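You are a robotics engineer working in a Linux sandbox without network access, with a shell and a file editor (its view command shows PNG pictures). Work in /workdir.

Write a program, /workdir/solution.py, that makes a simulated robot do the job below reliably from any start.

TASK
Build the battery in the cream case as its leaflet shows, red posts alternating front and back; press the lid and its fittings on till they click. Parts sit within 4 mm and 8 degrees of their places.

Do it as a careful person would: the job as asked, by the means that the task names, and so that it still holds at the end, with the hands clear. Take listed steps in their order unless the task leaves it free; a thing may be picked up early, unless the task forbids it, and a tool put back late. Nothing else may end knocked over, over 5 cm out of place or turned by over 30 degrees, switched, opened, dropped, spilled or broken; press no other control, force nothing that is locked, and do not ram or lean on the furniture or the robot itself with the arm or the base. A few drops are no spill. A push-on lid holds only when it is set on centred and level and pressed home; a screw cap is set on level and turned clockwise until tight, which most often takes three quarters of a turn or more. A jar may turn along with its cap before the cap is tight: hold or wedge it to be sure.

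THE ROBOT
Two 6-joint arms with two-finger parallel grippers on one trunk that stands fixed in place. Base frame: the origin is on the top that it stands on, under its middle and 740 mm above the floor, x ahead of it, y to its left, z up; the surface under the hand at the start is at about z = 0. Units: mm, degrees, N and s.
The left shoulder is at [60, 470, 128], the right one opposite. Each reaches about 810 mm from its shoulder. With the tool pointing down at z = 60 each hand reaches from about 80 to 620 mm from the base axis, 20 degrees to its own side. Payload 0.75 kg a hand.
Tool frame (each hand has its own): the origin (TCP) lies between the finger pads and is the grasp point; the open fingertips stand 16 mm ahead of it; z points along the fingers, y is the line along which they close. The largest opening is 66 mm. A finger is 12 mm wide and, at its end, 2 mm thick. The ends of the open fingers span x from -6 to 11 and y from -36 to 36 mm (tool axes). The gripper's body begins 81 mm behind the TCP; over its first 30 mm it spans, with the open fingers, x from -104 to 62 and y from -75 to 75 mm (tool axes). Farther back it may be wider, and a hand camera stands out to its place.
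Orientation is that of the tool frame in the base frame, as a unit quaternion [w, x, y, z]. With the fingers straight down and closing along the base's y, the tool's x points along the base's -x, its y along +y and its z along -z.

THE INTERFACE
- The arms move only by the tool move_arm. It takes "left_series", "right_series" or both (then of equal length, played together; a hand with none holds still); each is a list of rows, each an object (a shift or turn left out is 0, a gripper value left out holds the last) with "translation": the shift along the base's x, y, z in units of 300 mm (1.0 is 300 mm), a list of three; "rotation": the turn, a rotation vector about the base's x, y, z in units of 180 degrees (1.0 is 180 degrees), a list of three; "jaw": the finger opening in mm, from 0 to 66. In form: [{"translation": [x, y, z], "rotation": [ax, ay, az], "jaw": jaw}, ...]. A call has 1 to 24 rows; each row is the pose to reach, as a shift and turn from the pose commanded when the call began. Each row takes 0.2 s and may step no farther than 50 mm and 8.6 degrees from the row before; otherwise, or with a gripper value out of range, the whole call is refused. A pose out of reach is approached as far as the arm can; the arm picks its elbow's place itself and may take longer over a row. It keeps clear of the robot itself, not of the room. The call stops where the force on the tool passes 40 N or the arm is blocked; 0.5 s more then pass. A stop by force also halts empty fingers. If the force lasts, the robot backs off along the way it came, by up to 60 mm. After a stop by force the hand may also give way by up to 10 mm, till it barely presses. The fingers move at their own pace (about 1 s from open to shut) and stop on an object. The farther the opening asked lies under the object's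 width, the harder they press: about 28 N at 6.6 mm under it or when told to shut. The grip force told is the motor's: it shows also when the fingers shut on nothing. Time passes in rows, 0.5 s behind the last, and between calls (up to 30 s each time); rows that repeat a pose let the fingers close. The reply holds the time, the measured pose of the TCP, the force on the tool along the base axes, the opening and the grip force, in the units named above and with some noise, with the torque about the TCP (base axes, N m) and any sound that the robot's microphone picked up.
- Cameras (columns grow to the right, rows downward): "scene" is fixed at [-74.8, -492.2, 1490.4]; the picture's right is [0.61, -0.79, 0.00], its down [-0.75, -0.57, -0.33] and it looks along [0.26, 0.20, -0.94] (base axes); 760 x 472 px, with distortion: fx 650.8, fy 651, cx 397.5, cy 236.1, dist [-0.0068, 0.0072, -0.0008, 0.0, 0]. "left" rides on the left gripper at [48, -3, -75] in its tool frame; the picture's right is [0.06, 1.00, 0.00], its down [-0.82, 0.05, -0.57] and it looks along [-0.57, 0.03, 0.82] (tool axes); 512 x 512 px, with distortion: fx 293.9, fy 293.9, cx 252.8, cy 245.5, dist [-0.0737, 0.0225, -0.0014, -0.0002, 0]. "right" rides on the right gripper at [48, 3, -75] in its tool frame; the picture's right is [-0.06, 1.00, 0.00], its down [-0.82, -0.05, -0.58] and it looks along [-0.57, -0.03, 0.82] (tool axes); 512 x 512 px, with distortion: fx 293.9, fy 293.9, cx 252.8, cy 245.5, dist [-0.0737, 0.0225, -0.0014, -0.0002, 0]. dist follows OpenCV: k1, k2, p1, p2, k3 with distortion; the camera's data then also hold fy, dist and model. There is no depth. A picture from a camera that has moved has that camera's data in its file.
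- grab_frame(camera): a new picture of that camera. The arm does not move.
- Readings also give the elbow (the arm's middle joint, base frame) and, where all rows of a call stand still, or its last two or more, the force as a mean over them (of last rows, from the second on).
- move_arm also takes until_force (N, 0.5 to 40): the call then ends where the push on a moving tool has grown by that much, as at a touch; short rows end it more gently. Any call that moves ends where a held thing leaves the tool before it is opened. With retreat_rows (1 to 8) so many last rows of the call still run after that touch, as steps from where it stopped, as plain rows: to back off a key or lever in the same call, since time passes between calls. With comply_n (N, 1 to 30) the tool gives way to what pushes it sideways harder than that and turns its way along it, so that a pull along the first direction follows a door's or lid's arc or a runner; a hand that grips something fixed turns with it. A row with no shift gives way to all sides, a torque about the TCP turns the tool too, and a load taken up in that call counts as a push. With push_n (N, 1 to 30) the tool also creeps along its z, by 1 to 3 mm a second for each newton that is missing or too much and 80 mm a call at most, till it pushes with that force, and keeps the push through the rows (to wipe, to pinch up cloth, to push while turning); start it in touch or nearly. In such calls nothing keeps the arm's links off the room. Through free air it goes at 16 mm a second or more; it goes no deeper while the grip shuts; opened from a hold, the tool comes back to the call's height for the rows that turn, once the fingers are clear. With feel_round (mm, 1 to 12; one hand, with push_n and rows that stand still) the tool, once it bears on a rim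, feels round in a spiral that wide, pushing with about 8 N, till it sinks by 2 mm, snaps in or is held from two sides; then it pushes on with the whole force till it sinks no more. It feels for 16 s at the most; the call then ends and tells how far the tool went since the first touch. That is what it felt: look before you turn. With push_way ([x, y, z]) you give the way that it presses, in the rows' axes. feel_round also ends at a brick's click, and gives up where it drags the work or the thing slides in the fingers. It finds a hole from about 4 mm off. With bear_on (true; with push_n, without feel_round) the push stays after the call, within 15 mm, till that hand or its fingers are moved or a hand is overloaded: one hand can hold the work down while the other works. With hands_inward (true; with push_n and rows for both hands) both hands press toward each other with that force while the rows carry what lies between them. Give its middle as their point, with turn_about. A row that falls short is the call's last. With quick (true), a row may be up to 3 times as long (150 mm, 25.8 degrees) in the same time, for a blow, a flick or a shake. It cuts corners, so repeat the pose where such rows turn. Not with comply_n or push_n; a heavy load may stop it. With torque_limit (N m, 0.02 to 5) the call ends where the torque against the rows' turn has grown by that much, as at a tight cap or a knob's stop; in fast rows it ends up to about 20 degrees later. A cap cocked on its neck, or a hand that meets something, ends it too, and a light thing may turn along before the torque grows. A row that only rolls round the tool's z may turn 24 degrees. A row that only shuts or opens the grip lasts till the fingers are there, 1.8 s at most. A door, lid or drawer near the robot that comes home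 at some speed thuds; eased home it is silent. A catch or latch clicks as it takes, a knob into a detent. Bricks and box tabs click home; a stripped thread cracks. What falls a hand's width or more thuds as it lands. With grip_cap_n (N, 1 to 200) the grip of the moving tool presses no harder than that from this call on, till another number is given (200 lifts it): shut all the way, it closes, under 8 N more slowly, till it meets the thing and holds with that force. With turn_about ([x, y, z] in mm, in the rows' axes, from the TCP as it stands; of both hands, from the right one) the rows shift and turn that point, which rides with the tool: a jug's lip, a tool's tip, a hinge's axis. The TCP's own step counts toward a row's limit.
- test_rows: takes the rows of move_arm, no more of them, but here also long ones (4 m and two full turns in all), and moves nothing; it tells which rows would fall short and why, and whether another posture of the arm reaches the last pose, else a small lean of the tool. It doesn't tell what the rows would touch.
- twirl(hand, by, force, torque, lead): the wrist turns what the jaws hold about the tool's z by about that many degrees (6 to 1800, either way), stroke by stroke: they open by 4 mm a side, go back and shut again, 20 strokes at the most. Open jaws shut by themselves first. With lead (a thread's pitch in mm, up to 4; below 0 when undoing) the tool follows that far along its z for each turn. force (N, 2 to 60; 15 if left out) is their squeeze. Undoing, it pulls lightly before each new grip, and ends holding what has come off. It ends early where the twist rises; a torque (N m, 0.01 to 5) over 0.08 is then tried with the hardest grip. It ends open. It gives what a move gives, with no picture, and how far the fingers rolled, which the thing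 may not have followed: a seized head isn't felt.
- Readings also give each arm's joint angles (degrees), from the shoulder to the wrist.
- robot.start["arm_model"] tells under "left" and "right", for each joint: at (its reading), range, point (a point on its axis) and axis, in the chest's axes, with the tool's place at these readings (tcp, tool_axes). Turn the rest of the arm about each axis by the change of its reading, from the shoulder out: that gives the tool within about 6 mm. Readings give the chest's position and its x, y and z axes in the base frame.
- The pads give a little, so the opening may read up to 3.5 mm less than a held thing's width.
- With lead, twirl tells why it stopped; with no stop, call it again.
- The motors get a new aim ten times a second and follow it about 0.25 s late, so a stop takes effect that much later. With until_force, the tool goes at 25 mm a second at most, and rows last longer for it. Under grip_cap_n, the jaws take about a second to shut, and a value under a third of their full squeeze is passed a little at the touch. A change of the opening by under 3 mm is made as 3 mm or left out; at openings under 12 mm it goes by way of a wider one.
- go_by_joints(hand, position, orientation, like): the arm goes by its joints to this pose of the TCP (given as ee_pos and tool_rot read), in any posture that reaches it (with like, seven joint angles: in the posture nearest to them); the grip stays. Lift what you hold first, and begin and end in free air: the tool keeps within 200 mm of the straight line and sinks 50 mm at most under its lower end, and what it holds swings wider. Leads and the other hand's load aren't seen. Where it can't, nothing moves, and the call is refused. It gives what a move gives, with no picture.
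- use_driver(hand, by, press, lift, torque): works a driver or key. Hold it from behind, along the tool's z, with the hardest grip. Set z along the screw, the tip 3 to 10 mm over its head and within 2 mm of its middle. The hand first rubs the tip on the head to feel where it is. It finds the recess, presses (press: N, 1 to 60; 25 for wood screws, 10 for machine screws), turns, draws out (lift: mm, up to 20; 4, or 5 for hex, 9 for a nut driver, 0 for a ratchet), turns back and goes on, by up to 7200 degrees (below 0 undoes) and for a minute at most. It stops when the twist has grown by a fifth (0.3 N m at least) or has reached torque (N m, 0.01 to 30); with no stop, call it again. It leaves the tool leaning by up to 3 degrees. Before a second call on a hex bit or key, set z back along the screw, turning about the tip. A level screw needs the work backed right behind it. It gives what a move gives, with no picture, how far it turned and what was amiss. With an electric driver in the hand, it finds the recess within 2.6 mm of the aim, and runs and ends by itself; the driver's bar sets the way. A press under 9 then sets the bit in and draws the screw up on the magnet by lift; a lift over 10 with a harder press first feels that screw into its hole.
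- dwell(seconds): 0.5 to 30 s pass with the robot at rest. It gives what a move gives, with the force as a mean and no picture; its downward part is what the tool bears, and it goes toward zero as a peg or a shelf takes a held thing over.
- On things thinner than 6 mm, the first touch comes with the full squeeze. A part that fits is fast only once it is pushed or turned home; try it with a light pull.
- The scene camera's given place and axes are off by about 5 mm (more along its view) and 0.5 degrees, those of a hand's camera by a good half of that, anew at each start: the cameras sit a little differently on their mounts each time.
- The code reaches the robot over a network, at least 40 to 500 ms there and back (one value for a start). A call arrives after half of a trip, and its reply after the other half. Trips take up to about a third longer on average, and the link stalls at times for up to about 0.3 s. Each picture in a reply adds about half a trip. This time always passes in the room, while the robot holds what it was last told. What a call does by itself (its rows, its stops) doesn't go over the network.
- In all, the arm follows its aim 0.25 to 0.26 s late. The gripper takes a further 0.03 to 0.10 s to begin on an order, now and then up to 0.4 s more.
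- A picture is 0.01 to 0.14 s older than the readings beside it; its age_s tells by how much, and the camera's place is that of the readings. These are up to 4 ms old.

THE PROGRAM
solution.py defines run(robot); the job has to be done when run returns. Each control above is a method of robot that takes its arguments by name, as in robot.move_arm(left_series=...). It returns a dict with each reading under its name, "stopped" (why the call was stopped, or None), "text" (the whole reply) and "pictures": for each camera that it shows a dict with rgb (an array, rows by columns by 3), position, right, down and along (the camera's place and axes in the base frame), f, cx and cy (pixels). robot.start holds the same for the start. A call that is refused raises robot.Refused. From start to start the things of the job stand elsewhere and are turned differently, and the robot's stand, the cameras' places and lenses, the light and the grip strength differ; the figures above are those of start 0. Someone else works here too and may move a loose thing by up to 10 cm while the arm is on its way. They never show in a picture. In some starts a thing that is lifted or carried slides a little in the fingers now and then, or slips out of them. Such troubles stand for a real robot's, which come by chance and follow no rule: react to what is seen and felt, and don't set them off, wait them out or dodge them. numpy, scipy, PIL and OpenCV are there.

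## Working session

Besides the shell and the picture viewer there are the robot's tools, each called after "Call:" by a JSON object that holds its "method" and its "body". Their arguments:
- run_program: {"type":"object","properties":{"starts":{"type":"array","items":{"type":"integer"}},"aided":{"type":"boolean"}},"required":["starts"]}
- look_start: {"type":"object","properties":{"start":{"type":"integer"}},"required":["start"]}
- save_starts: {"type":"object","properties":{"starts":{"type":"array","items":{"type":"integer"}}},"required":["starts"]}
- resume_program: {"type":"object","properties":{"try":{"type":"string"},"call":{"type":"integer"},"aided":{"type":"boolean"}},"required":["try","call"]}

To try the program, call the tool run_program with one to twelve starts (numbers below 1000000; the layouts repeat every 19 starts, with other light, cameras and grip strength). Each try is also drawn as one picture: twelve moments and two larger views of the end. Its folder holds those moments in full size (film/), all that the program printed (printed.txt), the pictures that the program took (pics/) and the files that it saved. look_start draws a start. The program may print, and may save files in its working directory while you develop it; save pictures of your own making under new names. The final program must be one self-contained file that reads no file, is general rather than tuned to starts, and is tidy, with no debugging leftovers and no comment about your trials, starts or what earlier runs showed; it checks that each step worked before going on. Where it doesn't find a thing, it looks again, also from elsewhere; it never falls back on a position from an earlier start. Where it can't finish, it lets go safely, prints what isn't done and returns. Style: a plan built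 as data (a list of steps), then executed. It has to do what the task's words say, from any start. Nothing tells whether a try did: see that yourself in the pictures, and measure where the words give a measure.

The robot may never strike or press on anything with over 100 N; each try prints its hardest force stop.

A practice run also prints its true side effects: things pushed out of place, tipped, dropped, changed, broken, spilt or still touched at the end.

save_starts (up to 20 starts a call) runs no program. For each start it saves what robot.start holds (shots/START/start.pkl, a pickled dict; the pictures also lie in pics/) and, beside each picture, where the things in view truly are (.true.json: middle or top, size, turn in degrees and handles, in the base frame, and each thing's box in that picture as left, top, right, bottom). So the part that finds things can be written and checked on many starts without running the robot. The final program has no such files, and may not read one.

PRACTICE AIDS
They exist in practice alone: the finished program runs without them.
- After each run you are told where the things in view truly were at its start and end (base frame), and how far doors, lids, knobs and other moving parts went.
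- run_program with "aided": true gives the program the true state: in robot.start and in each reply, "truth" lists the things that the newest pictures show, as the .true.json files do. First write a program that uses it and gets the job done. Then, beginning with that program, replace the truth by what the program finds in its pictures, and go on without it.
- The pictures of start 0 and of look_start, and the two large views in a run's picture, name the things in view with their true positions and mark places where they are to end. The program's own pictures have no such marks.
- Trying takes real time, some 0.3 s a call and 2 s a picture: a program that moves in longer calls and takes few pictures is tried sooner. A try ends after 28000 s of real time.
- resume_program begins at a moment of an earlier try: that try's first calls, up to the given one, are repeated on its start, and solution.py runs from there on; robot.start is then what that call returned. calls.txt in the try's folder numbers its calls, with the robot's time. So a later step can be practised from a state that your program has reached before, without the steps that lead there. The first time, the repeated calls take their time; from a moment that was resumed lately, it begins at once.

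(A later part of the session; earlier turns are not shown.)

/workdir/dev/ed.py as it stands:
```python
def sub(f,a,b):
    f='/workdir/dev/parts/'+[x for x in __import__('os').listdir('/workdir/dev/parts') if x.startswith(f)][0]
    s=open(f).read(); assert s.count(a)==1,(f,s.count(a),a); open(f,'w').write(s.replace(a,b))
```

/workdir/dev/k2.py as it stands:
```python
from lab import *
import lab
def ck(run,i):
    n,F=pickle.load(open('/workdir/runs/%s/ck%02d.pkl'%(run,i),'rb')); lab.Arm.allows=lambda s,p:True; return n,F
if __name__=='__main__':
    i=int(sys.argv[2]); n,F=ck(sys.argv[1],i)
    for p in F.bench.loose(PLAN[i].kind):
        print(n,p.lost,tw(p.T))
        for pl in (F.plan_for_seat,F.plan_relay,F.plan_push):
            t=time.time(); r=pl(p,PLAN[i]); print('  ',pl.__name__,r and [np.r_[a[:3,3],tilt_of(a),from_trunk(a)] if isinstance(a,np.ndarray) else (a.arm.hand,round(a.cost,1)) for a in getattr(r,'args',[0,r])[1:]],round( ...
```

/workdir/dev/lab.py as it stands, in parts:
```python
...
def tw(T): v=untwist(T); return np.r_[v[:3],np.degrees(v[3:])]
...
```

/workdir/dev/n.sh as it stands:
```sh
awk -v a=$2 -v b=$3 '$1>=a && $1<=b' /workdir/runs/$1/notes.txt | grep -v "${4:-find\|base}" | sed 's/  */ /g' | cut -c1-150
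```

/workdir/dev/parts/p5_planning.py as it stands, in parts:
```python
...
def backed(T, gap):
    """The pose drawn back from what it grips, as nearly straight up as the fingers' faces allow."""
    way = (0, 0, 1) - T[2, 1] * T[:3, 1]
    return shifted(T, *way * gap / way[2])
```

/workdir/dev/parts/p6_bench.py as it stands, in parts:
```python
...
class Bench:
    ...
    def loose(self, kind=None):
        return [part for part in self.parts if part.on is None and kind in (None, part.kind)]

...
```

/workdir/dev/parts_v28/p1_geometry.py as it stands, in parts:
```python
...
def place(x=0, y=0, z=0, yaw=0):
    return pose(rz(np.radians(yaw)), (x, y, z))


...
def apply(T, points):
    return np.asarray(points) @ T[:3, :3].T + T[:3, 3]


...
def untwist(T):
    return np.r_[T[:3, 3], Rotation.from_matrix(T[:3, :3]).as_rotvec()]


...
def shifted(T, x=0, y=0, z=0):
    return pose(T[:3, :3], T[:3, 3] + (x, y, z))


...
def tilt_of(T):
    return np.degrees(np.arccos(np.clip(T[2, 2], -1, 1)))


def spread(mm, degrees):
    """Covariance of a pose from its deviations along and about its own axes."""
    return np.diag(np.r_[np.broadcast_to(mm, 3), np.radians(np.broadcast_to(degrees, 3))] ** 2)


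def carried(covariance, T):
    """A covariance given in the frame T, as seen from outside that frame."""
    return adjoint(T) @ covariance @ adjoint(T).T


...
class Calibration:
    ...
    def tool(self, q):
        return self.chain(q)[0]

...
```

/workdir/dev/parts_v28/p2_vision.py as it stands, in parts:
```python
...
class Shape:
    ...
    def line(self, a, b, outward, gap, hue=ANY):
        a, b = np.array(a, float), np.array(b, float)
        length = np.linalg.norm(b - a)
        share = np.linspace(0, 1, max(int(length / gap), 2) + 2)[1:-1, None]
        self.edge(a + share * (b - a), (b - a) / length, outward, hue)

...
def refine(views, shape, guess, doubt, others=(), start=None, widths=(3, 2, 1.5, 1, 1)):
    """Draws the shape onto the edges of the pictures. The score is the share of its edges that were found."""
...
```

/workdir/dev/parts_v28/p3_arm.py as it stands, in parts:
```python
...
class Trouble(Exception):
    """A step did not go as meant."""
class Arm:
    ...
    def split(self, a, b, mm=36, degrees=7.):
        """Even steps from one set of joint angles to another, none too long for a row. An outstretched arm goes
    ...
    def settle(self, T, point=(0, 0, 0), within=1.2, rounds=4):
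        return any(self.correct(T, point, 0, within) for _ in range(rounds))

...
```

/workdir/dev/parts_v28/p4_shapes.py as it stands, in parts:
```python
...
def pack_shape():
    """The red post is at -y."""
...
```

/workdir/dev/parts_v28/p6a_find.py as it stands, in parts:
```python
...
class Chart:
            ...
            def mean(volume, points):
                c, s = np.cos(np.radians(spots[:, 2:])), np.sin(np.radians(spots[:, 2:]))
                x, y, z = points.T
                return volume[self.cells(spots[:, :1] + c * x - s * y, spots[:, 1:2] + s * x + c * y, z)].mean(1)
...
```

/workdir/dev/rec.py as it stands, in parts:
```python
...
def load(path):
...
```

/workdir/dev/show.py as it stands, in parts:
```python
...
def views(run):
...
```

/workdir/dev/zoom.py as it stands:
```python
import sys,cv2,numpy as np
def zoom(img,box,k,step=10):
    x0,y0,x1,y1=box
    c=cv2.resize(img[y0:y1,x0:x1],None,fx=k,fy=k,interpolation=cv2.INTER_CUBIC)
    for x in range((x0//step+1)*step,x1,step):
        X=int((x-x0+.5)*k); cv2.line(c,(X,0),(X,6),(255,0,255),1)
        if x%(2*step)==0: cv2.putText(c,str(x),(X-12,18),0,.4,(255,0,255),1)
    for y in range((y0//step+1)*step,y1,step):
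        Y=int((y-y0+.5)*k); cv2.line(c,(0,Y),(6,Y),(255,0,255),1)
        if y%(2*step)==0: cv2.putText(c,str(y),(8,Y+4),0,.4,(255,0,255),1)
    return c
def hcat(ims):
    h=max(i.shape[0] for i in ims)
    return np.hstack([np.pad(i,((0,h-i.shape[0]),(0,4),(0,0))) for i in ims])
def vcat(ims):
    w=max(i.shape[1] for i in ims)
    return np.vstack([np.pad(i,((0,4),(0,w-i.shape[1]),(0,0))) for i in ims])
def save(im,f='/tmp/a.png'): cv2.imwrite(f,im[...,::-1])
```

Call:
{"method": "resume_program", "body": {"try": "028_start15", "call": 377, "aided": true}}

```text
start 15: the program ran to its end; ended at 925 s after 166 calls; force stops 3, the hardest at 49 N; side effects: sb boot1 tipped; picture: runs/029_start15/film.png
truly, at the start (base frame, mm): empty battery case middle [289.0, -246.0, 46.0], turned -90.0 degrees; plate pack middle [265.0, 84.0, 60.0], turned -90.0 degrees; plate pack middle [477.0, -39.0, 52.0], turned -21.0 degrees; plate pack middle [557.0, 89.0, 52.0], turned 112.0 degrees; plate pack middle [129.0, -51.0, 52.0], turned -140.0 degrees; plate pack middle [371.0, 22.0, 60.0], turned -90.0 degrees; plate pack middle [304.0, 192.0, 29.0], turned -130.0 degrees; cell link middle [383.0, -472.0, 5.0], turned -91.0 degrees; cell link middle [195.0, -298.0, 5.0], turned 20.0 degrees; cell link middle [218.0, -416.0, 5.0], turned 75.0 degrees; cell link middle [164.0, -191.0, 5.0], turned 154.0 degrees; cell link middle [153.0, -602.0, 5.0], turned -150.0 degrees; terminal pillar middle [320.0, -101.0, 20.0], turned 21.0 degrees; terminal pillar middle [63.0, -313.0, 20.0], turned -134.0 degrees; blue battery lid middle [465.0, -263.0, 20.0], turned -89.0 degrees; yellow vent strip middle [471.0, -602.0, 10.0], turned 61.0 degrees
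truly, at the end (base frame, mm): empty battery case middle [291.0, -245.0, 46.0], turned -90.0 degrees; plate pack middle [291.0, -231.0, 57.0], turned -90.0 degrees; plate pack middle [290.0, -288.0, 57.0], turned -90.0 degrees; plate pack middle [290.0, -203.0, 57.0], turned 90.0 degrees; plate pack middle [290.0, -314.0, 57.0], turned 90.0 degrees; plate pack middle [292.0, -174.0, 57.0], turned -90.0 degrees; plate pack middle [291.0, -258.0, 57.0], turned 90.0 degrees; cell link middle [383.0, -472.0, 5.0], turned -91.0 degrees; cell link middle [195.0, -298.0, 5.0], turned 20.0 degrees; cell link middle [218.0, -416.0, 5.0], turned 75.0 degrees; cell link middle [165.0, -191.0, 5.0], turned 151.0 degrees; cell link middle [153.0, -602.0, 5.0], turned -150.0 degrees; terminal pillar middle [320.0, -101.0, 20.0], turned 21.0 degrees; terminal pillar middle [63.0, -313.0, 20.0], turned -134.0 degrees; blue battery lid middle [465.0, -263.0, 20.0], turned -89.0 degrees; yellow vent strip middle [471.0, -602.0, 10.0], turned 61.0 degrees
```

```bash
cd /workdir/dev; ./n.sh 029_start15 0 999 'base\|see\|sunk'; python3 m4.py 029; ./n.sh 028_start15 270 380 'base\|see\|sunk\|find'
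```

```text
 377 648 STEP 4 pack in cell 4 cpu 1
 377 648 relay pack [ 108.71 -152.11 11.63 63.62 68.7 -50.56] right 58 170 [ 24. -152. 0. 0. 0. -30.]
 380 654 confirm pack 0.59 171 0.6 171 [-6.88 3.85 -7.96 -0.06 0.58 -0.24]
 382 657 confirm pack 0.64 339 0.72 169 [-0.21 -0.07 0.03 0.13 -0.09 0.56]
 387 663 TROUBLE pack in cell 4 the right hand has met something
 389 667 anchor jump [-0.61 0.6 -1.92 0.02 0.25 0.67] 666.7
 389 667 relay pack [287.32 125. 11.9 -52.71 -66.73 -62.31] left 58 180 [152. -24. 0. 0. 0. 120.]
 393 677 confirm pack 0.68 169 0.67 169 [ 0.85 -1.14 0.41 -0.8 0.06 0.55]
 395 679 confirm pack 0.59 338 0.63 169 [-0.19 1.45 -0.09 0.7 0.01 -0.93]
 399 684 confirm pack 0.64 342 0.67 173 [-0.21 0.29 -0.28 -0.12 0.47 0.1 ]
 408 699 held 0.32 -> 0.69 [ 0.07 0.39 -0.88 0.73 -7.37 -0.27]
 417 716 confirm pack 0.71 169 0.71 169 [ 0.06 -0.02 -0.2 -0.31 -0.88 -0.49]
 417 716 direct [153.75 -29.03 0.61 -0.12 -0.06 119.65] 0.2 180
 422 729 confirm pack 0.69 177 0.69 177 [-0.02 -0.86 -0.71 0.26 -0.17 0.12]
 424 731 confirm pack 0.71 349 0.73 172 [ 0.05 -0. 0.38 -0.01 0.02 -0.04]
 433 741 confirm pack 0.69 161 0.69 161 [-0.16 -0.09 -0.08 -0.06 0.06 0.02]
 436 746 held 0.50 -> 0.72 [-0.16 0.46 0.25 -0.07 0.05 0.06]
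 447 763 lowered 0.76 [ 0.79 -1.29 -0.21 -0.13 0.09 -0. ] [0.6, -0.2, 8.8] None
 451 768 inspect 0.42 28 [ 0.28 -0.16 -0.14 0.12 0.17 0.35]
 453 771 inspect 0.46 70 [ 0.77 0.12 0.02 -0.05 0.39 -1.03]
 453 771 STEP 5 pack in cell 6 cpu 11
 453 771 relay pack [ 109.04 -143.78 19.24 64.12 68.87 -50.14] right 58 180 [ 56. -152. 0. 0. 0. -60.]
 456 777 confirm pack 0.55 131 0.55 131 [ 0.18 2.98 0.03 1.59 -0.18 -0.25]
 458 780 confirm pack 0.52 237 0.48 106 [ 0.24 0.03 0.08 -0.02 0.03 0.24]
 464 787 confirm pack 0.46 204 0.44 97 [ 0.69 -0.12 0.11 -0.15 -0.26 -0.07]
 467 795 TROUBLE pack in cell 6 the pack slipped out of the fingers
 469 798 anchor jump [-0.5 -0.49 -2.03 0.13 0.23 -0.41] 798.2
 485 818 stock: lost black cap 0.053999657900901187 407
 485 818 find pack 0.34 0.24 100 [ 331.51 -289.15 -5.47 10.58 0.7 -178.17]
 485 818 find pack 0.36 0.26 92 [ 333.32 -296.25 -3.58 3.51 -8.47 4.44]
 485 818 find pack 0.35 0.25 555 [314.38 186.15 5.36 3.22 -6.85 -9.75]
 485 818 find pack 0.33 0.33 119 [ 330.86 -242.25 1.22 -11.07 -2.84 176.51]
 485 818 find pack 0.34 0.27 90 [ 331.17 -236.58 -5.65 3.77 -5.05 -2.37]
 485 818 find pack 0.33 0.2 67 [ 332. -271.97 -7.02 -10.72 -3.05 175.34]
 485 818 find pack 0.34 0.3 119 [ 323.75 -205.93 -7.08 0.08 0.02 -166.64]
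 485 818 find pack 0.44 0.37 558 [ 496.88 218.97 2.43 0.14 0.09 -175.49]
 485 818 find pack 0.34 0.27 94 [ 334.64 -282.43 -6.76 2.75 -7.21 5.36]
 485 818 find pack 0.35 0.23 94 [ 336.94 -258.57 -9.24 0.36 -6.03 -10.38]
 485 818 find pack 0.33 0.29 106 [ 331.81 -211.43 -7.68 -1.8 -4.17 -0.44]
 485 818 find pack 0.27 0.3 524 [493.3 267.24 7.75 -0.04 -0.14 -0.69]
 485 818 find pack 0.33 0.27 87 [ 331.93 -253.13 -4.28 10.88 4.71 -178.38]
 485 818 find pack 0.34 0.35 153 [ 327.52 -192.5 -8.9 0.02 -0.02 -13.78]
 485 818 find pack 0.31 0.18 290 [ 276.42 -439.82 -5.22 0.04 0.02 -144.08]
 485 818 find pack 0.33 0.33 183 [ 332.11 -193.44 -7.79 -0.03 0.03 179.84]
 485 818 find black cap 0.66 0.64 307 [269.15 -99.76 0.16 -0.28 0.22 -0. ]
 485 818 find pack 0.76 0.55 719 [ 108.6 -138.43 17.26 68.14 67.42 -57.78]
 485 818 relay pack [ 108.6 -138.43 17.26 68.14 67.42 -57.78] right 58 180 [ 120. -120. 0. -0. -0. -90.]
 488 850 confirm pack 0.58 143 0.6 143 [-1.16 0.81 0.27 -0.56 0.01 -0.03]
 490 853 confirm pack 0.63 309 0.72 169 [ 0.19 -0.13 -0.05 0.38 -0.11 1.05]
 496 860 confirm pack 0.68 339 0.66 170 [-0.11 -0.14 0.22 0.04 -0.22 0.32]
 505 873 held 0.25 -> 0.55 [-6.83 -1.43 1.05 -6.51 3.94 -2.13]
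 513 883 confirm pack 0.59 176 0.59 176 [ 1.68 0.64 -0.86 -0.16 -0.21 0.83]
 513 883 direct [ 119.28 -119.64 0.67 -0.08 0.18 -89.28] 0.3 170
 516 885 confirm pack 0.67 150 0.68 150 [ 1.25 0.27 -0.15 0.12 -0.09 2.49]
 518 887 confirm pack 0.65 320 0.61 170 [ 0.1 0.09 -0.31 0.03 -0.07 -0.09]
 525 895 confirm pack 0.66 161 0.67 161 [ 0.03 -0.12 0.22 0.03 0.09 -0.01]
 528 900 held 0.65 -> 0.70 [-0.02 -0.25 0.1 -0.03 0.05 0.14]
 533 910 held 0.60 -> 0.68 [-0.08 0.04 -0. -0.12 0.35 -0.07]
 535 914 held 0.58 -> 0.69 [ 0.07 0.03 -0.15 0.08 -0.38 0.01]
 538 918 held 0.60 -> 0.67 [ 0.31 -0.12 -0.26 0.11 -0.56 0.14]
 538 918 lowered 0.67 [ 0.6 0.88 0.53 0.34 0.14 -0.07] [0.5, -1.1, 12.1] None
 542 923 inspect 0.57 28 [-0.09 -0.25 -0.14 0.17 -0.05 -0.41]
 542 923 END
== 029_start15 END cpu {} relays 4 push 0 sunk 2 lowered 2
    387  663 TROUBLE pack in cell 4 the right hand has met something
    467  795 TROUBLE pack in cell 6 the pack slipped out of the fingers
   stop 10 in row 2 (right hand): the force on the tool passed its limit at 49 [136, -220, 41] [62, -15, 0, 148, 28, 32, -60]
   stop 89 in row 5 (right hand): the held thing left the tool; the commanded  [135, -219, 54] [58, -13, 0, 143, 29, 43, 121]
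 270 450 lowered 0.77 [ 0.29 -1.18 -0.11 0.03 0.22 -0.03] [0.5, 0.0, 6.2] None
 274 456 inspect 0.48 49 [-0.16 -0.46 -0.17 0.22 -0.13 0.24]
 274 456 STEP 3 pack in cell 2 cpu 95
 276 456 relay pack [308.06 138.76 19.05 -52.35 -68.35 -77.79] left 52 180 [152. 8. 0. 0. 0. -60.]
 280 468 confirm pack 0.64 169 [ 1.2 -0.1 0.59 -0.87 0.01 -1.92]
 282 471 confirm pack 0.42 341 [-0.07 -0. -0.02 0.02 -0.14 -0.13]
 286 476 confirm pack 0.2 344 [-0.19 0.33 0.56 -0. 0.29 0.25]
 286 476 TROUBLE pack in cell 2 the pack is not where it was
 312 512 stock: lost pack 0.3092524237782818 678
 312 512 relay pack [556.44 85.89 0.93 -0.06 -0.08 111.31] left 23 140 [168. -24. 0. 0. 0. -60.]
 317 552 confirm pack 0.72 147 [ 1.14 0.13 0.29 0.05 -0.15 0.32]
 319 555 confirm pack 0.72 265 [-0.01 0.16 -0.06 -0. 0.1 0.16]
 328 565 confirm pack 0.75 116 [ 0.18 0.31 0.24 0.04 0. -0.1 ]
 333 578 anchor jump [-16.41 -4.89 10.98 1.74 -1.23 1.69] 577.6
 334 578 held 0.42 -> 0.75 [-0.71 0.05 0.13 1.06 -0.23 0.12]
 343 595 confirm pack 0.66 121 [-1.16 -1.26 -1.21 0.14 0.28 -0.09]
 343 595 direct [164.74 -23.01 -0.47 -0.03 0.04 -60.22] 0.2 180
 347 603 confirm pack 0.68 176 [-0.13 0.62 0.82 0.01 0.08 -0.5 ]
 349 606 confirm pack 0.67 349 [-0.12 -0.12 -0.31 -0.05 0.02 0.05]
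 358 616 confirm pack 0.68 160 [-0.03 0.24 0.28 0.12 -0.06 0.02]
 361 621 held 0.42 -> 0.56 [-0.35 0.38 0.4 -0.59 -0.05 -0.15]
 364 628 held 0.47 -> 0.59 [-0.25 0.19 0.18 -0.01 0.01 0.42]
 366 630 held 0.56 -> 0.64 [ 0.11 0.62 -0.14 0.48 -0.17 0.14]
 373 642 lowered 0.75 [-0.05 0.75 -0.49 -0.17 -0.06 0.22] [2.1, 3.2, 8.9] None
 377 647 inspect 0.74 56 [-0.35 0.4 -0.43 -0.28 -0.21 0.45]
 377 647 STEP 4 pack in cell 4 cpu 133
 377 647 relay pack [ 108.71 -152.11 11.63 63.62 68.7 -50.56] right 52 180 [ 24. -152. 0. 0. 0. -30.]
 380 653 confirm pack 0.59 171 [-7.12 3.68 -7.8 -0.18 0.05 -0.78]
```

```bash
cd /workdir/dev; cat m5.py crop.py; python3 m5.py 029_start15 0 14 right pack | cut -c1-200; python3 m5.py 029_start15 76 92 right pack | cut -c1-200
```

```text
"""m5.py RUN a b hand kind: calls with the truth of the nearest part"""
from lab import *
L=load('/workdir/runs/'+sys.argv[1]+'/log.pkl'); h=sys.argv[4]; off=int(os.environ.get('OFF',0)); p=np.zeros(3)
for i in range(int(sys.argv[2]),int(sys.argv[3])):
    n,k,r=L[i-off]; rows=k.get(h+'_series',[]); p=np.array(r.get(h+'_ee_pos',p))
    c=sorted([t for t in r.get('truth') or [] if sys.argv[5] in t['name']],key=lambda t:np.linalg.norm(t['centre']-p))[:1]
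    if h+'_ee_pos' in r: print(i,len(rows),p.round(),np.round(r[h+'_wrist_force']),r[h+'_width'],r[h+'_gripper_force'],(r['stopped'] or '')[8:17],r.get('heard',''),[{k:v for k,v in t.items() if k in ('centre','yaw','tilt')} for t in c])
"""crop.py RUN kind calls: crops round the held/nearest part of a kind, plain above and drawn below"""
from show import *
V=views(sys.argv[1]); kind=sys.argv[2]; k=float(os.environ.get('K',2)); R=int(os.environ.get('R',75)); A=[];B=[]
for c in map(int,sys.argv[3:]):
    n=min(V,key=lambda n:abs(n-c)); v=V[n]
    P=[(not held,np.linalg.norm(T[:3,3]-apply(v.T@inv(v.eye),(0,0,30))),T) for kd,T,lost,on,held in v.parts if kd==kind and T is not None]; T=min(P,key=lambda p:p[:2])[2]
    u=v.pixels(apply(T,KINDS[kind].middle)).clip(R,511-R).astype(int); sl=np.s_[int((u[1]-R)*k):int((u[1]+R)*k),int((u[0]-R)*k):int((u[0]+R)*k)]
    im=np.ascontiguousarray(draw(v,[(KINDS[kind].shape,T)],k,crop=False)[sl]); cv2.putText(im,str(n),(5,20),0,.6,(255,255,0),2); B.append(im)
    A.append(cv2.resize(np.array(v.rgb),None,fx=k,fy=k,interpolation=cv2.INTER_CUBIC)[sl])
save(vcat([hcat(A),hcat(B)]) if os.environ.get('BOTH') else hcat(B))
0 0 [ 292. -231.  246.] [6. 5. 2.] 65.8 0.1   [{'centre': [291.0, -231.0, 57.0], 'yaw': -90.0, 'tilt': 0}]
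1 6 [ 132. -234.  183.] [3. 5. 3.] 65.8 0.2   [{'centre': [125.0, -193.0, 19.0], 'yaw': 14.0, 'tilt': 90}]
4 4 [ 134. -226.   68.] [1. 1. 4.] 65.8 0.1   [{'centre': [125.0, -193.0, 19.0], 'yaw': 14.0, 'tilt': 90}]
6 2 [ 132. -225.   50.] [1. 0. 4.] 65.8 0.0   [{'centre': [125.0, -193.0, 19.0], 'yaw': 14.0, 'tilt': 90}]
7 1 [ 133. -225.   50.] [ 0.  2. -5.] 65.8 0.0   [{'centre': [125.0, -193.0, 19.0], 'yaw': 14.0, 'tilt': 90}]
8 1 [ 134. -223.   53.] [ 4.  5. -3.] 65.8 0.0   [{'centre': [125.0, -193.0, 19.0], 'yaw': 14.0, 'tilt': 90}]
9 2 [ 135. -220.   42.] [ 2. -6. 20.] 65.8 0.3   [{'centre': [126.0, -189.0, 19.0], 'yaw': 31.0, 'tilt': 93}]
10 2 [ 136. -220.   41.] [-0. -2.  7.] 66.0 1.2 in row 2   [{'centre': [126.0, -189.0, 19.0], 'yaw': 49.0, 'tilt': 96}]
11 7 [ 134. -223.  180.] [-0.  1. -5.] 65.8 0.1   [{'centre': [125.0, -188.0, 19.0], 'yaw': 13.0, 'tilt': 90}]
12 0 [ 134. -224.  182.] [-1. -3. -5.] 65.8 0.1   [{'centre': [125.0, -188.0, 19.0], 'yaw': 13.0, 'tilt': 90}]
13 14 [ 329. -397.  268.] [-6. -2. -5.] 65.8 0.0   [{'centre': [289.0, -288.0, 57.0], 'yaw': -90.0, 'tilt': 0}]
77 8 [ 131. -227.  184.] [3. 5. 3.] 65.8 0.1   [{'centre': [125.0, -188.0, 19.0], 'yaw': 13.0, 'tilt': 90}]
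80 4 [ 130. -228.   70.] [0. 1. 4.] 65.8 0.0   [{'centre': [125.0, -188.0, 19.0], 'yaw': 13.0, 'tilt': 90}]
82 3 [ 137. -228.   49.] [0. 1. 3.] 65.8 0.0   [{'centre': [125.0, -188.0, 19.0], 'yaw': 13.0, 'tilt': 90}]
83 1 [ 134. -229.   48.] [ 2.  4. -3.] 65.8 0.0   [{'centre': [125.0, -188.0, 19.0], 'yaw': 13.0, 'tilt': 90}]
84 1 [ 133. -229.   50.] [ 0.  4. -2.] 65.8 0.1   [{'centre': [125.0, -188.0, 19.0], 'yaw': 13.0, 'tilt': 90}]
85 2 [ 134. -228.   32.] [1. 1. 4.] 65.8 0.0   [{'centre': [125.0, -188.0, 19.0], 'yaw': 13.0, 'tilt': 90}]
86 1 [ 134. -228.   30.] [-1. -0.  3.] 65.8 0.2   [{'centre': [125.0, -188.0, 19.0], 'yaw': 13.0, 'tilt': 90}]
88 2 [ 134. -228.   29.] [-0. -1.  4.] 58.5 8.7   [{'centre': [125.0, -188.0, 19.0], 'yaw': 12.0, 'tilt': 90}]
89 15 [ 135. -219.   54.] [ 0.  0. -0.] 34.8 0.4 in row 5   [{'centre': [119.0, -188.0, 18.0], 'yaw': 9.0, 'tilt': 90}]
90 6 [ 135. -219.   54.] [1. 1. 1.] 0.0 4.4   [{'centre': [118.0, -189.0, 18.0], 'yaw': 7.0, 'tilt': 90}]
91 7 [ 137. -215.  185.] [ 1.  0. -5.] 0.0 4.3   [{'centre': [118.0, -189.0, 18.0], 'yaw': 7.0, 'tilt': 90}]
```

```bash
cd /workdir/dev; python3 m5.py 029_start15 16 32 left pack | cut -c1-200;  python3 m5.py 029_start15 112 130 right pack | cut -c1-200; K=0.8 PER=3 python3 show.py 029_start15 380 382 456 458 464 496
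```

```text
17 4 [272. 204.  79.] [ 0. -1.  3.] 65.8 0.0   [{'centre': [276.0, 177.0, 20.0], 'yaw': -76.0, 'tilt': 79}]
19 3 [269. 206.  58.] [ 1. -1.  3.] 65.8 0.0   [{'centre': [276.0, 177.0, 20.0], 'yaw': -76.0, 'tilt': 79}]
20 2 [269. 205.  39.] [1. 0. 3.] 65.8 0.0   [{'centre': [276.0, 177.0, 20.0], 'yaw': -76.0, 'tilt': 79}]
21 1 [268. 206.  39.] [-1.  2.  1.] 65.8 0.0   [{'centre': [276.0, 177.0, 20.0], 'yaw': -76.0, 'tilt': 79}]
23 2 [268. 206.  39.] [-2.  1.  0.] 58.0 8.8   [{'centre': [276.0, 177.0, 20.0], 'yaw': -76.0, 'tilt': 79}]
24 14 [284. 148.  92.] [-5.  6. -0.] 58.0 8.8   [{'centre': [288.0, 133.0, 52.0], 'yaw': -76.0, 'tilt': 28}]
26 2 [284. 147.  92.] [-4.  6. -1.] 57.7 29.1   [{'centre': [288.0, 132.0, 53.0], 'yaw': -76.0, 'tilt': 28}]
27 5 [293. 114. 105.] [-6.  8. -5.] 57.7 28.6   [{'centre': [294.0, 114.0, 63.0], 'yaw': -76.0, 'tilt': 8}]
29 2 [293. 114. 106.] [-4.  8. -6.] 57.7 28.4   [{'centre': [294.0, 114.0, 63.0], 'yaw': -76.0, 'tilt': 7}]
30 7 [294. 115. 236.] [ 1. -3. -8.] 57.7 28.8   [{'centre': [295.0, 115.0, 193.0], 'yaw': -76.0, 'tilt': 8}]
112 4 [ 119. -222.   71.] [0. 1. 3.] 66.0 0.2   [{'centre': [118.0, -189.0, 18.0], 'yaw': 7.0, 'tilt': 90}]
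114 3 [ 119. -222.   49.] [1. 0. 4.] 66.0 0.0   [{'centre': [118.0, -189.0, 18.0], 'yaw': 7.0, 'tilt': 90}]
115 1 [ 119. -222.   49.] [ 2.  5. -3.] 66.0 0.1   [{'centre': [118.0, -189.0, 18.0], 'yaw': 7.0, 'tilt': 90}]
116 1 [ 120. -222.   50.] [ 2.  5. -1.] 66.0 0.0   [{'centre': [118.0, -189.0, 18.0], 'yaw': 7.0, 'tilt': 90}]
117 2 [ 121. -222.   31.] [1. 1. 4.] 66.0 0.0   [{'centre': [118.0, -189.0, 18.0], 'yaw': 7.0, 'tilt': 90}]
118 1 [ 121. -220.   30.] [ 0. -0.  4.] 66.0 0.1   [{'centre': [118.0, -189.0, 18.0], 'yaw': 7.0, 'tilt': 90}]
120 2 [ 120. -219.   30.] [-1. -2.  2.] 60.1 8.4   [{'centre': [118.0, -189.0, 18.0], 'yaw': 6.0, 'tilt': 90}]
121 15 [ 112. -159.   99.] [-1. -6. -4.] 58.0 8.5   [{'centre': [110.0, -147.0, 55.0], 'yaw': -77.0, 'tilt': 16}]
123 2 [ 112. -158.   99.] [-1. -6. -3.] 57.5 28.8   [{'centre': [110.0, -146.0, 55.0], 'yaw': -77.0, 'tilt': 16}]
124 5 [ 107. -124.  114.] [-1. -8. -6.] 57.2 27.7   [{'centre': [108.0, -127.0, 68.0], 'yaw': -77.0, 'tilt': 8}]
126 2 [ 107. -124.  114.] [-2. -8. -6.] 57.2 28.0   [{'centre': [108.0, -127.0, 68.0], 'yaw': -77.0, 'tilt': 8}]
127 6 [ 107. -124.  235.] [-0.  1. -8.] 57.2 28.2   [{'centre': [108.0, -126.0, 189.0], 'yaw': -78.0, 'tilt': 7}]
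129 2 [ 112. -121.  237.] [ 2. 11.  0.] 57.2 28.4   [{'centre': [118.0, -119.0, 191.0], 'yaw': -87.0, 'tilt': 1}]
```

View /tmp/a.png

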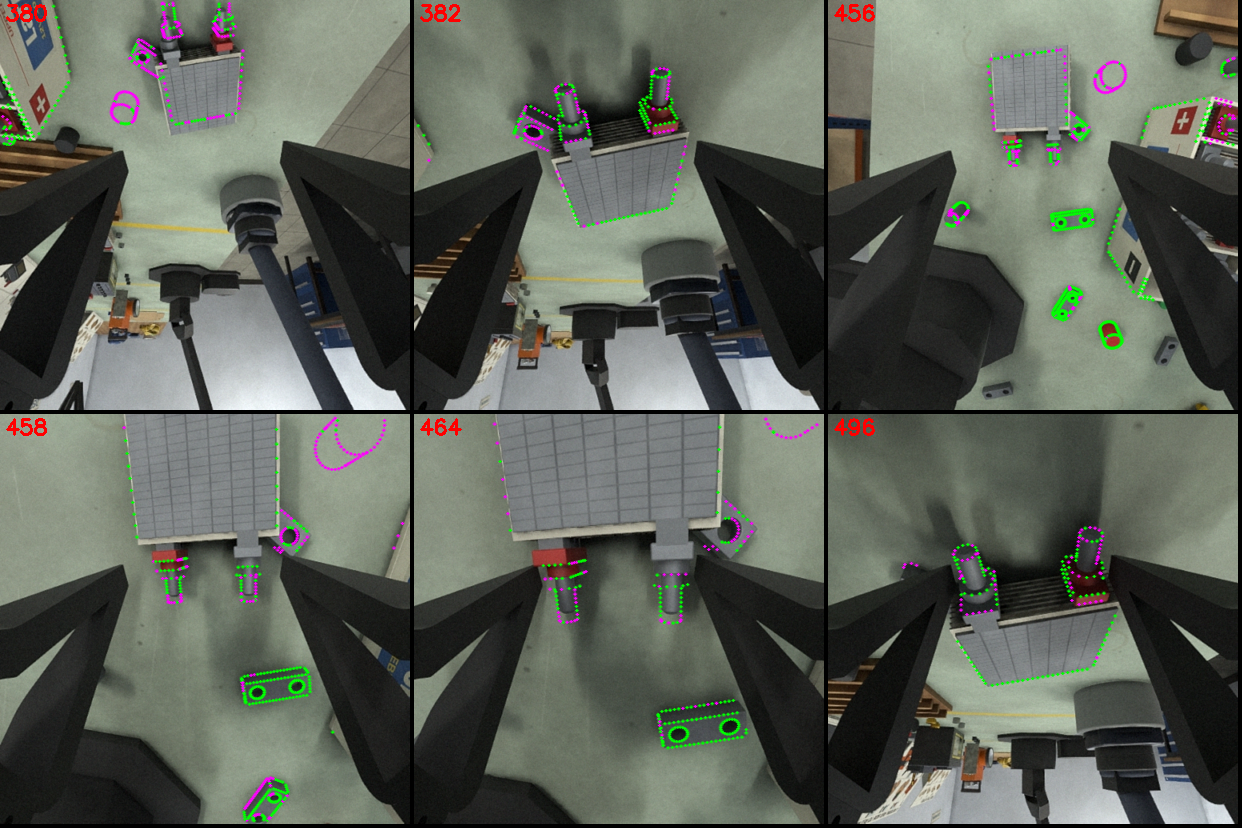

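```bash
cd /workdir/dev; cat show.py; cat > r2.py <<'EOF'
from show import *
import lab
def ps(mode):
    s=pack_shape()
    for side in (-1,1):
        if mode&1: s.line((11.5*side,-36,70),(11.5*side,36,70),(0,0,1),4,-BRIGHT)
        if mode&2: s.line((10.1*side,-37,73),(10.1*side,37,73),(0,0,1),4,BRIGHT)
    return s
from k2 import ck
n,F=ck('029_start15',5); B=F.bench; V=views('029_start15'); p=B.loose('pack')[0]
for mode in (0,1,2,3):
    KINDS['pack'].shape=ps(mode)
    for good in (.5,.62,.8):
        T=p.T; out=[]
        for vs,mm in (((456,),5),((456,458),2),((458,464),1.5)):
            f=B.fit(p,T,[V[i] for i in vs],mm,good); T=f.T; out.append(round(f.score,2))
        print(mode,good,out,tw(inv(p.T)@T))
EOF
python3 r2.py
```

```text
"""show.py RUN call call ... : pictures with the believed parts drawn"""
from lab import *
from rec import load as _l
def views(run):
    L=load('/workdir/runs/'+run+'/log.pkl'); R=load('/workdir/runs/'+run+'/views.pkl') if 0 else []
    with open('/workdir/runs/'+run+'/views.pkl','rb') as f:
        while True:
            try: R.append(pickle.load(f))
            except Exception: break
    first=[i for i,(n,k,r) in enumerate(L) if n=='grab_frame' and k['camera']!='scene'][0]; off=R[0][0]-first; out={}
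    for n,h,T,eye,w,m,parts in R:
        r=L[n-off][2]; p=r['pictures'][h]; v=View(p,T); v.mask_fingers(eye,w,m); v.hand=h; v.parts=parts; v.truth=r.get('truth'); v.eye=eye; v.picture=p; out[n]=v
    return out
if __name__=='__main__':
    V=views(sys.argv[1]); ims=[]; k=float(os.environ.get('K',1)); plain=os.environ.get('PLAIN')
    for c in map(int,sys.argv[2:]):
        n=min(V,key=lambda n:abs(n-c)); v=V[n]
        items=[(KINDS[kd].shape,T) for kd,T,lost,on,held in v.parts if T is not None and not lost and np.linalg.norm(T[:3,3]-v.T[:3,3])<420]
        im=draw(v,items,k,crop=False) if items and not plain else cv2.resize(np.array(v.rgb),None,fx=k,fy=k)
        im=np.ascontiguousarray(im); cv2.putText(im,str(n),(5,20),0,.7,(255,0,0),2); ims.append(im)
    per=int(os.environ.get('PER',3)); save(vcat([hcat(ims[i:i+per]) for i in range(0,len(ims),per)]))
0 0.5 [np.float64(0.55), np.float64(0.52), np.float64(0.46)] [ 1.1   2.88  0.22  1.42 -0.41 -0.07]
0 0.62 [np.float64(0.63), np.float64(0.61), np.float64(0.52)] [ 1.84  4.43 -4.59  1.79 -1.68 -1.17]
0 0.8 [np.float64(0.63), np.float64(0.61), np.float64(0.52)] [ 1.84  4.43 -4.59  1.79 -1.68 -1.17]
1 0.5 [np.float64(0.58), np.float64(0.53), np.float64(0.5)] [ 0.94  3.13 -4.46  1.6   0.55 -2.54]
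1 0.62 [np.float64(0.58), np.float64(0.53), np.float64(0.5)] [ 0.94  3.13 -4.46  1.6   0.55 -2.54]
1 0.8 [np.float64(0.58), np.float64(0.53), np.float64(0.5)] [ 0.94  3.13 -4.46  1.6   0.55 -2.54]
2 0.5 [np.float64(0.56), np.float64(0.58), np.float64(0.54)] [-1.57  4.44 -4.61  2.09  1.26 -1.99]
2 0.62 [np.float64(0.56), np.float64(0.58), np.float64(0.54)] [-1.57  4.44 -4.61  2.09  1.26 -1.99]
2 0.8 [np.float64(0.56), np.float64(0.58), np.float64(0.54)] [-1.57  4.44 -4.61  2.09  1.26 -1.99]
3 0.5 [np.float64(0.57), np.float64(0.55), np.float64(0.52)] [-1.74  4.5  -4.53  2.17  1.57 -2.24]
3 0.62 [np.float64(0.63), np.float64(0.59), np.float64(0.56)] [ 0.23  3.27 -4.49  1.67  0.22  0.5 ]
3 0.8 [np.float64(0.63), np.float64(0.59), np.float64(0.56)] [ 0.23  3.27 -4.49  1.67  0.22  0.5 ]
```

```bash
cd /workdir/dev; cat > r3.py <<'EOF'
from show import *
def ps(mode):
    s=pack_shape()
    for side in (-1,1):
        if mode&1: s.line((11.5*side,-36,70),(11.5*side,36,70),(0,0,1),5,-BRIGHT)
        if mode&2: s.line((10.1*side,-37,73),(10.1*side,37,73),(0,0,1),5,BRIGHT)
    return s
S=[ps(m) for m in range(4)]; R={0:[],1:[]}
for run in ('027_start9','027_start13','027_start16','027_start17','027_start5'):
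    V=views(run); ns=sorted(V)
    for n,m in zip(ns,ns[1:]):
        v=V[n]; tool=v.T@inv(v.eye)
        for j,(kd,T,lost,on,held) in enumerate(v.parts):
            if kd=='pack' and T is not None and not lost and not on and np.linalg.norm(apply(T,(0,0,85))[:2]-tool[:2,3])<30 and n>130:
                others=[(KINDS[k].shape,U) for i,(k,U,l,o,h) in enumerate(v.parts) if i!=j and not l and np.linalg.norm(U[:2,3]-T[:2,3])<150]
                f=[refine([v],s,T,carried(spread(.7,.8),place(z=85)),others) for s in S]
                R[int(held)].append([[x.score,x.count,*untwist(inv(f[0].T)@x.T)[:3]] for x in f])
for h in R:
    A=np.array(R[h]); print(h,len(A)); print(A.mean(0).round(3)); print(A.std(0).round(3))
EOF
python3 r3.py
```

```text
0 149
[[  0.65 160.8    0.     0.     0.  ]
 [  0.6  179.52  -0.    -0.     0.01]
 [  0.63 175.42  -0.01  -0.     0.02]
 [  0.59 194.01  -0.01  -0.     0.03]]
[[ 0.06 18.25  0.    0.    0.  ]
 [ 0.07 20.06  0.27  0.06  0.04]
 [ 0.06 19.13  0.13  0.05  0.07]
 [ 0.06 21.06  0.29  0.07  0.07]]
1 256
[[  0.65 126.     0.     0.     0.  ]
 [  0.6  140.25  -0.01   0.01   0.01]
 [  0.62 137.72  -0.01   0.01   0.01]
 [  0.58 151.98  -0.01   0.01   0.02]]
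[[ 0.07 30.62  0.    0.    0.  ]
 [ 0.07 36.43  0.13  0.11  0.03]
 [ 0.07 35.18  0.12  0.08  0.06]
 [ 0.08 41.04  0.12  0.08  0.05]]
```

```bash
cd /workdir/dev; cat > e82.py <<'EOF'
from ed import sub
sub('p6_','''        kind = KINDS[part.kind]
        height, rock = (mm, .7 * mm) if part.kind == 'pack' else (.3, 2) if tilt_of(T) > 20 else (.6, .5)
''','''        kind, fallen = KINDS[part.kind], tilt_of(T) > 20
        height, rock = (mm, .7 * mm) if part.kind == 'pack' else (.3, 2) if fallen else (.6, .5)
''')
sub('p6_',"others, good, widths=(6, 4, 3, 2, 1.5, 1, 1)[2 * (mm < 4):])","others, good + .15 * fallen,\n                     widths=(6, 4, 3, 2, 1.5, 1, 1)[2 * (mm < 4):])")
sub('p7','''            if gap < 20:
                arm.settle(backed(part.T @ plan.first, 20), PADS, 1.6, 3)
            if not arm.line(backed(part.T @ plan.first, gap), pace):
                raise Trouble('something is in the way of the fingers')
''','''            T = part.T @ shifted(plan.first, z=5 * plan.rights)
            if gap < 20:
                arm.settle(backed(T, 20), PADS, 1.6, 3)
            if not arm.line(backed(T, gap), pace) or (arm.tool[2, 3] > T[2, 3] + gap + 6 and arm.reply[arm.hand + '_wrist_force'][2] > 12):
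                raise Trouble('something is in the way of the fingers')
''')
EOF
python3 e82.py; cat > r4.py <<'EOF'
from lab import *
import glob
# upward force at the end of reach descents
A=[]
for d in sorted(glob.glob('/workdir/runs/027_*')):
    L=load(d+'/log.pkl'); C=[int(l.split()[0]) for l in open(d+'/notes.txt') if ' confirm ' in l]
    for c in C:
        if c+1<len(L) and L[c+1][0]=='move_arm':
            k,r=L[c+1][1:]; h='left' if 'left_series' in k else 'right'
            if k[h+'_series'][-1]['translation'][2]<-.03: A.append(r[h+'_wrist_force'][2])
print(len(A),np.percentile(A,[50,90,99,100]))
EOF
python3 r4.py; ./n.sh 028_start1 0 9999 'base\|see\|sunk\|find\|confirm\|held\|anchor\|inspect\|lowered\|press\|sighting' | sed -n 12,200p
```

```text
391 [3.5  4.2  4.71 5.  ]
 261 453 relay pack [266.58 170.62 7.94 0.36 0.22 -87.49] left 58 180 [168. 8. 0. 0. 0. -60.]
 284 487 direct [167.09 8.07 -0.64 0.02 0.32 -60.56] 0.3 180
 315 534 STEP 3 pack in cell 2 cpu 87
 315 534 relay pack [474.91 59.71 -2.1 0.04 0.15 175.36] left 58 160 [168. -56. 0. 0. 0. 120.]
 338 573 direct [168.76 -55.36 -1.47 0.03 -0.06 119.34] 0.3 170
 372 628 STEP 4 pack in cell 4 cpu 91
 372 628 relay pack [191.67 285.97 -0.97 -0.13 0.02 20.58] left 23 180 [184. 8. 0. 0. 0. 120.]
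 396 665 direct [181.95 8.99 0.27 -0.05 -0. 119.35] 0.3 180
 427 711 STEP 5 pack in cell 6 cpu 95
 427 711 TROUBLE pack in cell 6 no pack can be gripped where it lies
 499 801 stock: lost pack 0.3692334712818445 479
 504 801 relay pack [ 114.02 -157.37 6.87 -113.77 17.35 115.56] right 52 160 [ 408. -424. 0. 0. 0. 180.]
 518 860 TROUBLE pack in cell 6 the pack slipped out of the fingers
 530 875 direct [ 65.64 -146.29 0.06 -0.26 0.11 133.77] 0.2 180
 564 924 STEP 6 link from cell 1 to 2 cpu 145
 565 924 direct [ 232.27 -404.22 0.1 0.16 -0.12 83.16] 0.7 170
 578 942 DROP link 113
 581 948 TROUBLE link from cell 1 to 2 the link slipped out of the fingers
 601 971 direct [ 334.6 -435.41 0.3 0.18 0.34 133.69] 0.4 170
 632 1023 STEP 7 link from cell 3 to 4 cpu 150
 632 1023 direct [ 330.14 -356.67 -0.03 0.09 0.52 152.1 ] 0.2 180
 659 1064 STEP 8 link from cell 5 to 6 cpu 152
 659 1064 direct [ 402.97 -257.9 0.72 -0.19 0.38 59.07] 0.0 180
 691 1110 STEP 9 link from cell 2 to 3 cpu 153
 691 1110 direct [ 536. -408.26 0.11 -0.44 -0.45 93.74] 0.5 180
 719 1154 STEP 10 link from cell 4 to 5 cpu 155
 719 1154 relay link [ 160.62 -366.13 -0.23 0.08 0.03 114.45] right 46 160 [ 376. -328. 0. -0. -0. -120.]
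 738 1187 direct [ 376.9 -326.84 0.22 0.24 0.06 -119.68] 0.1 180
 766 1228 STEP 11 pillar on cell 1 cpu 159
 766 1228 direct [ 277.49 -514.07 1.01 -0.12 -0.02 -0. ] 0.6 170
 777 1245 DROP pillar 54
 780 1250 TROUBLE pillar on cell 1 the pillar slipped out of the fingers
 787 1259 direct [ 52.21 -197.46 -1.12 -0.13 -0.16 0. ] 0.3 170
 797 1274 DROP pillar 96
 800 1280 TROUBLE pillar on cell 1 the pillar slipped out of the fingers
 812 1293 direct [ 275.48 -512.6 0.3 0.06 -0.06 -0. ] 0.4 170
 844 1362 STEP 12 pillar on cell 6 cpu 176
 844 1362 TROUBLE pillar on cell 6 no pillar can be gripped where it lies
 924 1485 TROUBLE pillar on cell 6 no pillar can be gripped where it lies
 924 1485 TROUBLE GAVE UP pillar on cell 6 no pillar can be gripped where it lies
 924 1485 STEP 13 lid cpu 241
 924 1485 direct [ 432. -102.96 0.05 0.27 -0.39 -82.29] 0.4 170
 934 1533 DROP lid 123
 937 1539 TROUBLE lid the lid slipped out of the fingers
 951 1555 direct [ 414.1 -113. -0.65 -0.1 -0.15 -79.65] 0.5 170
 994 1613 STEP 14 charge eye cpu 246
 994 1613 direct [ 246.92 -457.13 0.32 -0.31 0.16 -0. ] 0.3 170
1006 1628 DROP eye 57
1009 1634 TROUBLE charge eye the eye slipped out of the fingers
1028 1657 relay eye [ 213.27 -434.16 8.24 14.58 87.81 -15.1 ] right 16.6 130 [ 360. -296. 0. 0. 0. 90.]
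1049 1709 TROUBLE charge eye the eye is not where it was
1065 1729 direct [ 359.63 -295.36 0.11 -0.04 -0.02 0. ] 0.0 180
1101 1781 STEP 15 vent strip at the + end cpu 273
1101 1781 direct [ 17.61 -282. -1.44 -0.63 1.01 141.63] 1.4 160
1114 1800 DROP strip 106
1117 1806 TROUBLE vent strip at the + end the strip slipped out of the fingers
1129 1822 direct [ 211.88 -226.65 -1.99 -0.98 -2.83 149.42] 1.2 160
1139 1838 DROP strip 100
1142 1844 TROUBLE vent strip at the + end the strip slipped out of the fingers
1164 1869 direct [ 132.29 -295.44 -0.7 0. -0.05 82.79] 1.0 160
1186 1901 direct [ 8.33 -273.09 -0.75 0.08 0.7 144.87] 0.3 170
1217 1952 STEP 16 vent strip at the - end cpu 282
1217 1952 direct [ 131.99 -295.78 2.67 -0.55 0.08 82.36] 1.8 160
1229 1973 TROUBLE vent strip at the - end the fingers shut to 11 mm on the strip
1230 1975 direct [ 130.78 -295.06 2.74 -0.55 0.04 82.55] 2.0 160
1241 1988 TROUBLE vent strip at the - end the fingers shut to 11 mm on the strip
1242 1990 direct [ 128.26 -294.88 2.76 -0.81 -0.16 82.66] 2.3 150
1253 2004 TROUBLE vent strip at the - end the fingers shut to 11 mm on the strip
1254 2007 direct [ 123.87 -293.59 2.74 -0.81 -0.21 83.68] 2.5 160
1266 2021 TROUBLE vent strip at the - end the fingers shut to 11 mm on the strip
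1267 2023 direct [ 119.53 -294.44 2.8 -1.01 -0.42 83.04] 2.8 150
1272 2028 TROUBLE vent strip at the - end the strip is not where it was
1451 2266 direct [ 118.75 -296.2 -1.94 0.3 0.14 82.53] 3.0 160
1541 2423 TROUBLE vent strip at the - end the strip does not go in
1550 2440 direct [ 117.99 -296.25 -1.12 0.21 0.44 82.51] 3.3 150
1646 2604 TROUBLE vent strip at the - end the strip does not go in
1646 2604 TROUBLE GAVE UP vent strip at the - end the strip does not go in
1655 2622 STEP 17 red cap cpu 365
1655 2622 direct [ 382.19 -533.18 -2.01 -0.41 -0.65 -0. ] 1.1 160
1665 2636 DROP red cap 111
1668 2642 TROUBLE red cap the red cap slipped out of the fingers
1754 2742 relay red cap [ 585.3 -544.21 11.69 63.53 71.24 -65.04] right 24 60 [ 429.75 -385.96 12. -90.73 52.38 90.73]
1779 2811 direct [ 430.31 -386.46 11.95 -90.12 52.22 91.04] 4.1 140
1782 2816 TROUBLE red cap the red cap is not where it was
1794 2831 push red cap [ 433.88 -372.19 12.07 22.44 -88.72 21.87] [ 407.65 -353.18 19. ] [ 438.38 -410.46 19. ] 180.0
1811 2873 push red cap [ 469.46 -389.76 11.14 49.99 -75.7 49.26] [ 452.48 -424.72 19. ] [ 467.55 -393.13 19. ] 180.0
1831 2913 direct [ 479.85 -373.46 11.38 46.97 -78.39 45.22] 4.1 140
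1834 2917 TROUBLE red cap the red cap is not where it was
1848 2934 direct [ 474.81 -381.67 -0.2 0.01 -0.05 -0. ] 0.4 170
1921 3057 TROUBLE red cap the red cap does not sit home
1921 3057 direct [275.88 -26.36 113.25 0.14 0.68 -87.55] 1.1 160
1935 3075 TROUBLE red cap the red cap is not where it was
2100 3279 TROUBLE red cap no red cap is to be found
2345 3591 TROUBLE red cap no red cap is to be found
2345 3591 TROUBLE GAVE UP red cap no red cap is to be found
2345 3591 STEP 18 black cap cpu 501
2345 3591 direct [ 343.92 -226.82 1. -0.12 -0.1 -0. ] 1.1 160
2358 3615 DROP black cap 57
2361 3620 TROUBLE black cap the black cap slipped out of the fingers
2382 3644 direct [ 346.68 -203.18 -0.18 -0.02 -0.03 0. ] 1.6 160
2398 3666 TROUBLE black cap the fingers shut to 31 mm on the black cap
2399 3669 direct [ 347.52 -201.91 -0.21 -0.03 -0.03 -0. ] 1.9 160
2413 3684 TROUBLE black cap the black cap is not where it was
2430 3706 relay black cap [ 347.54 -212.64 11.65 -64.97 70.25 66.51] right 24 60 [ 413.75 -401.96 12. -90.73 52.38 90.73]
2433 3739 TROUBLE black cap the black cap is not where it was
2451 3761 relay black cap [ 347.25 -213.07 11.9 -64.85 71.81 65.03] right 24 60 [ 413.75 -401.96 12. -90.73 52.38 90.73]
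2454 3793 TROUBLE black cap the black cap is not where it was
2474 3817 relay black cap [ 347.35 -212.74 11.64 -64.92 70.28 66.38] right 24 60 [ 413.75 -401.96 12. -90.73 52.38 90.73]
2500 3884 direct [ 416.98 -403.35 12.24 -90.62 52.05 89.47] 4.1 140
2503 3889 TROUBLE black cap the black cap is not where it was
2519 3908 direct [ 410.58 -394.32 0.27 0.04 0.02 -0. ] 0.0 180
2528 3922 TROUBLE black cap the black cap is not where it was
2528 3922 TROUBLE GAVE UP black cap the black cap is not where it was
2531 3928 END cpu 652
```

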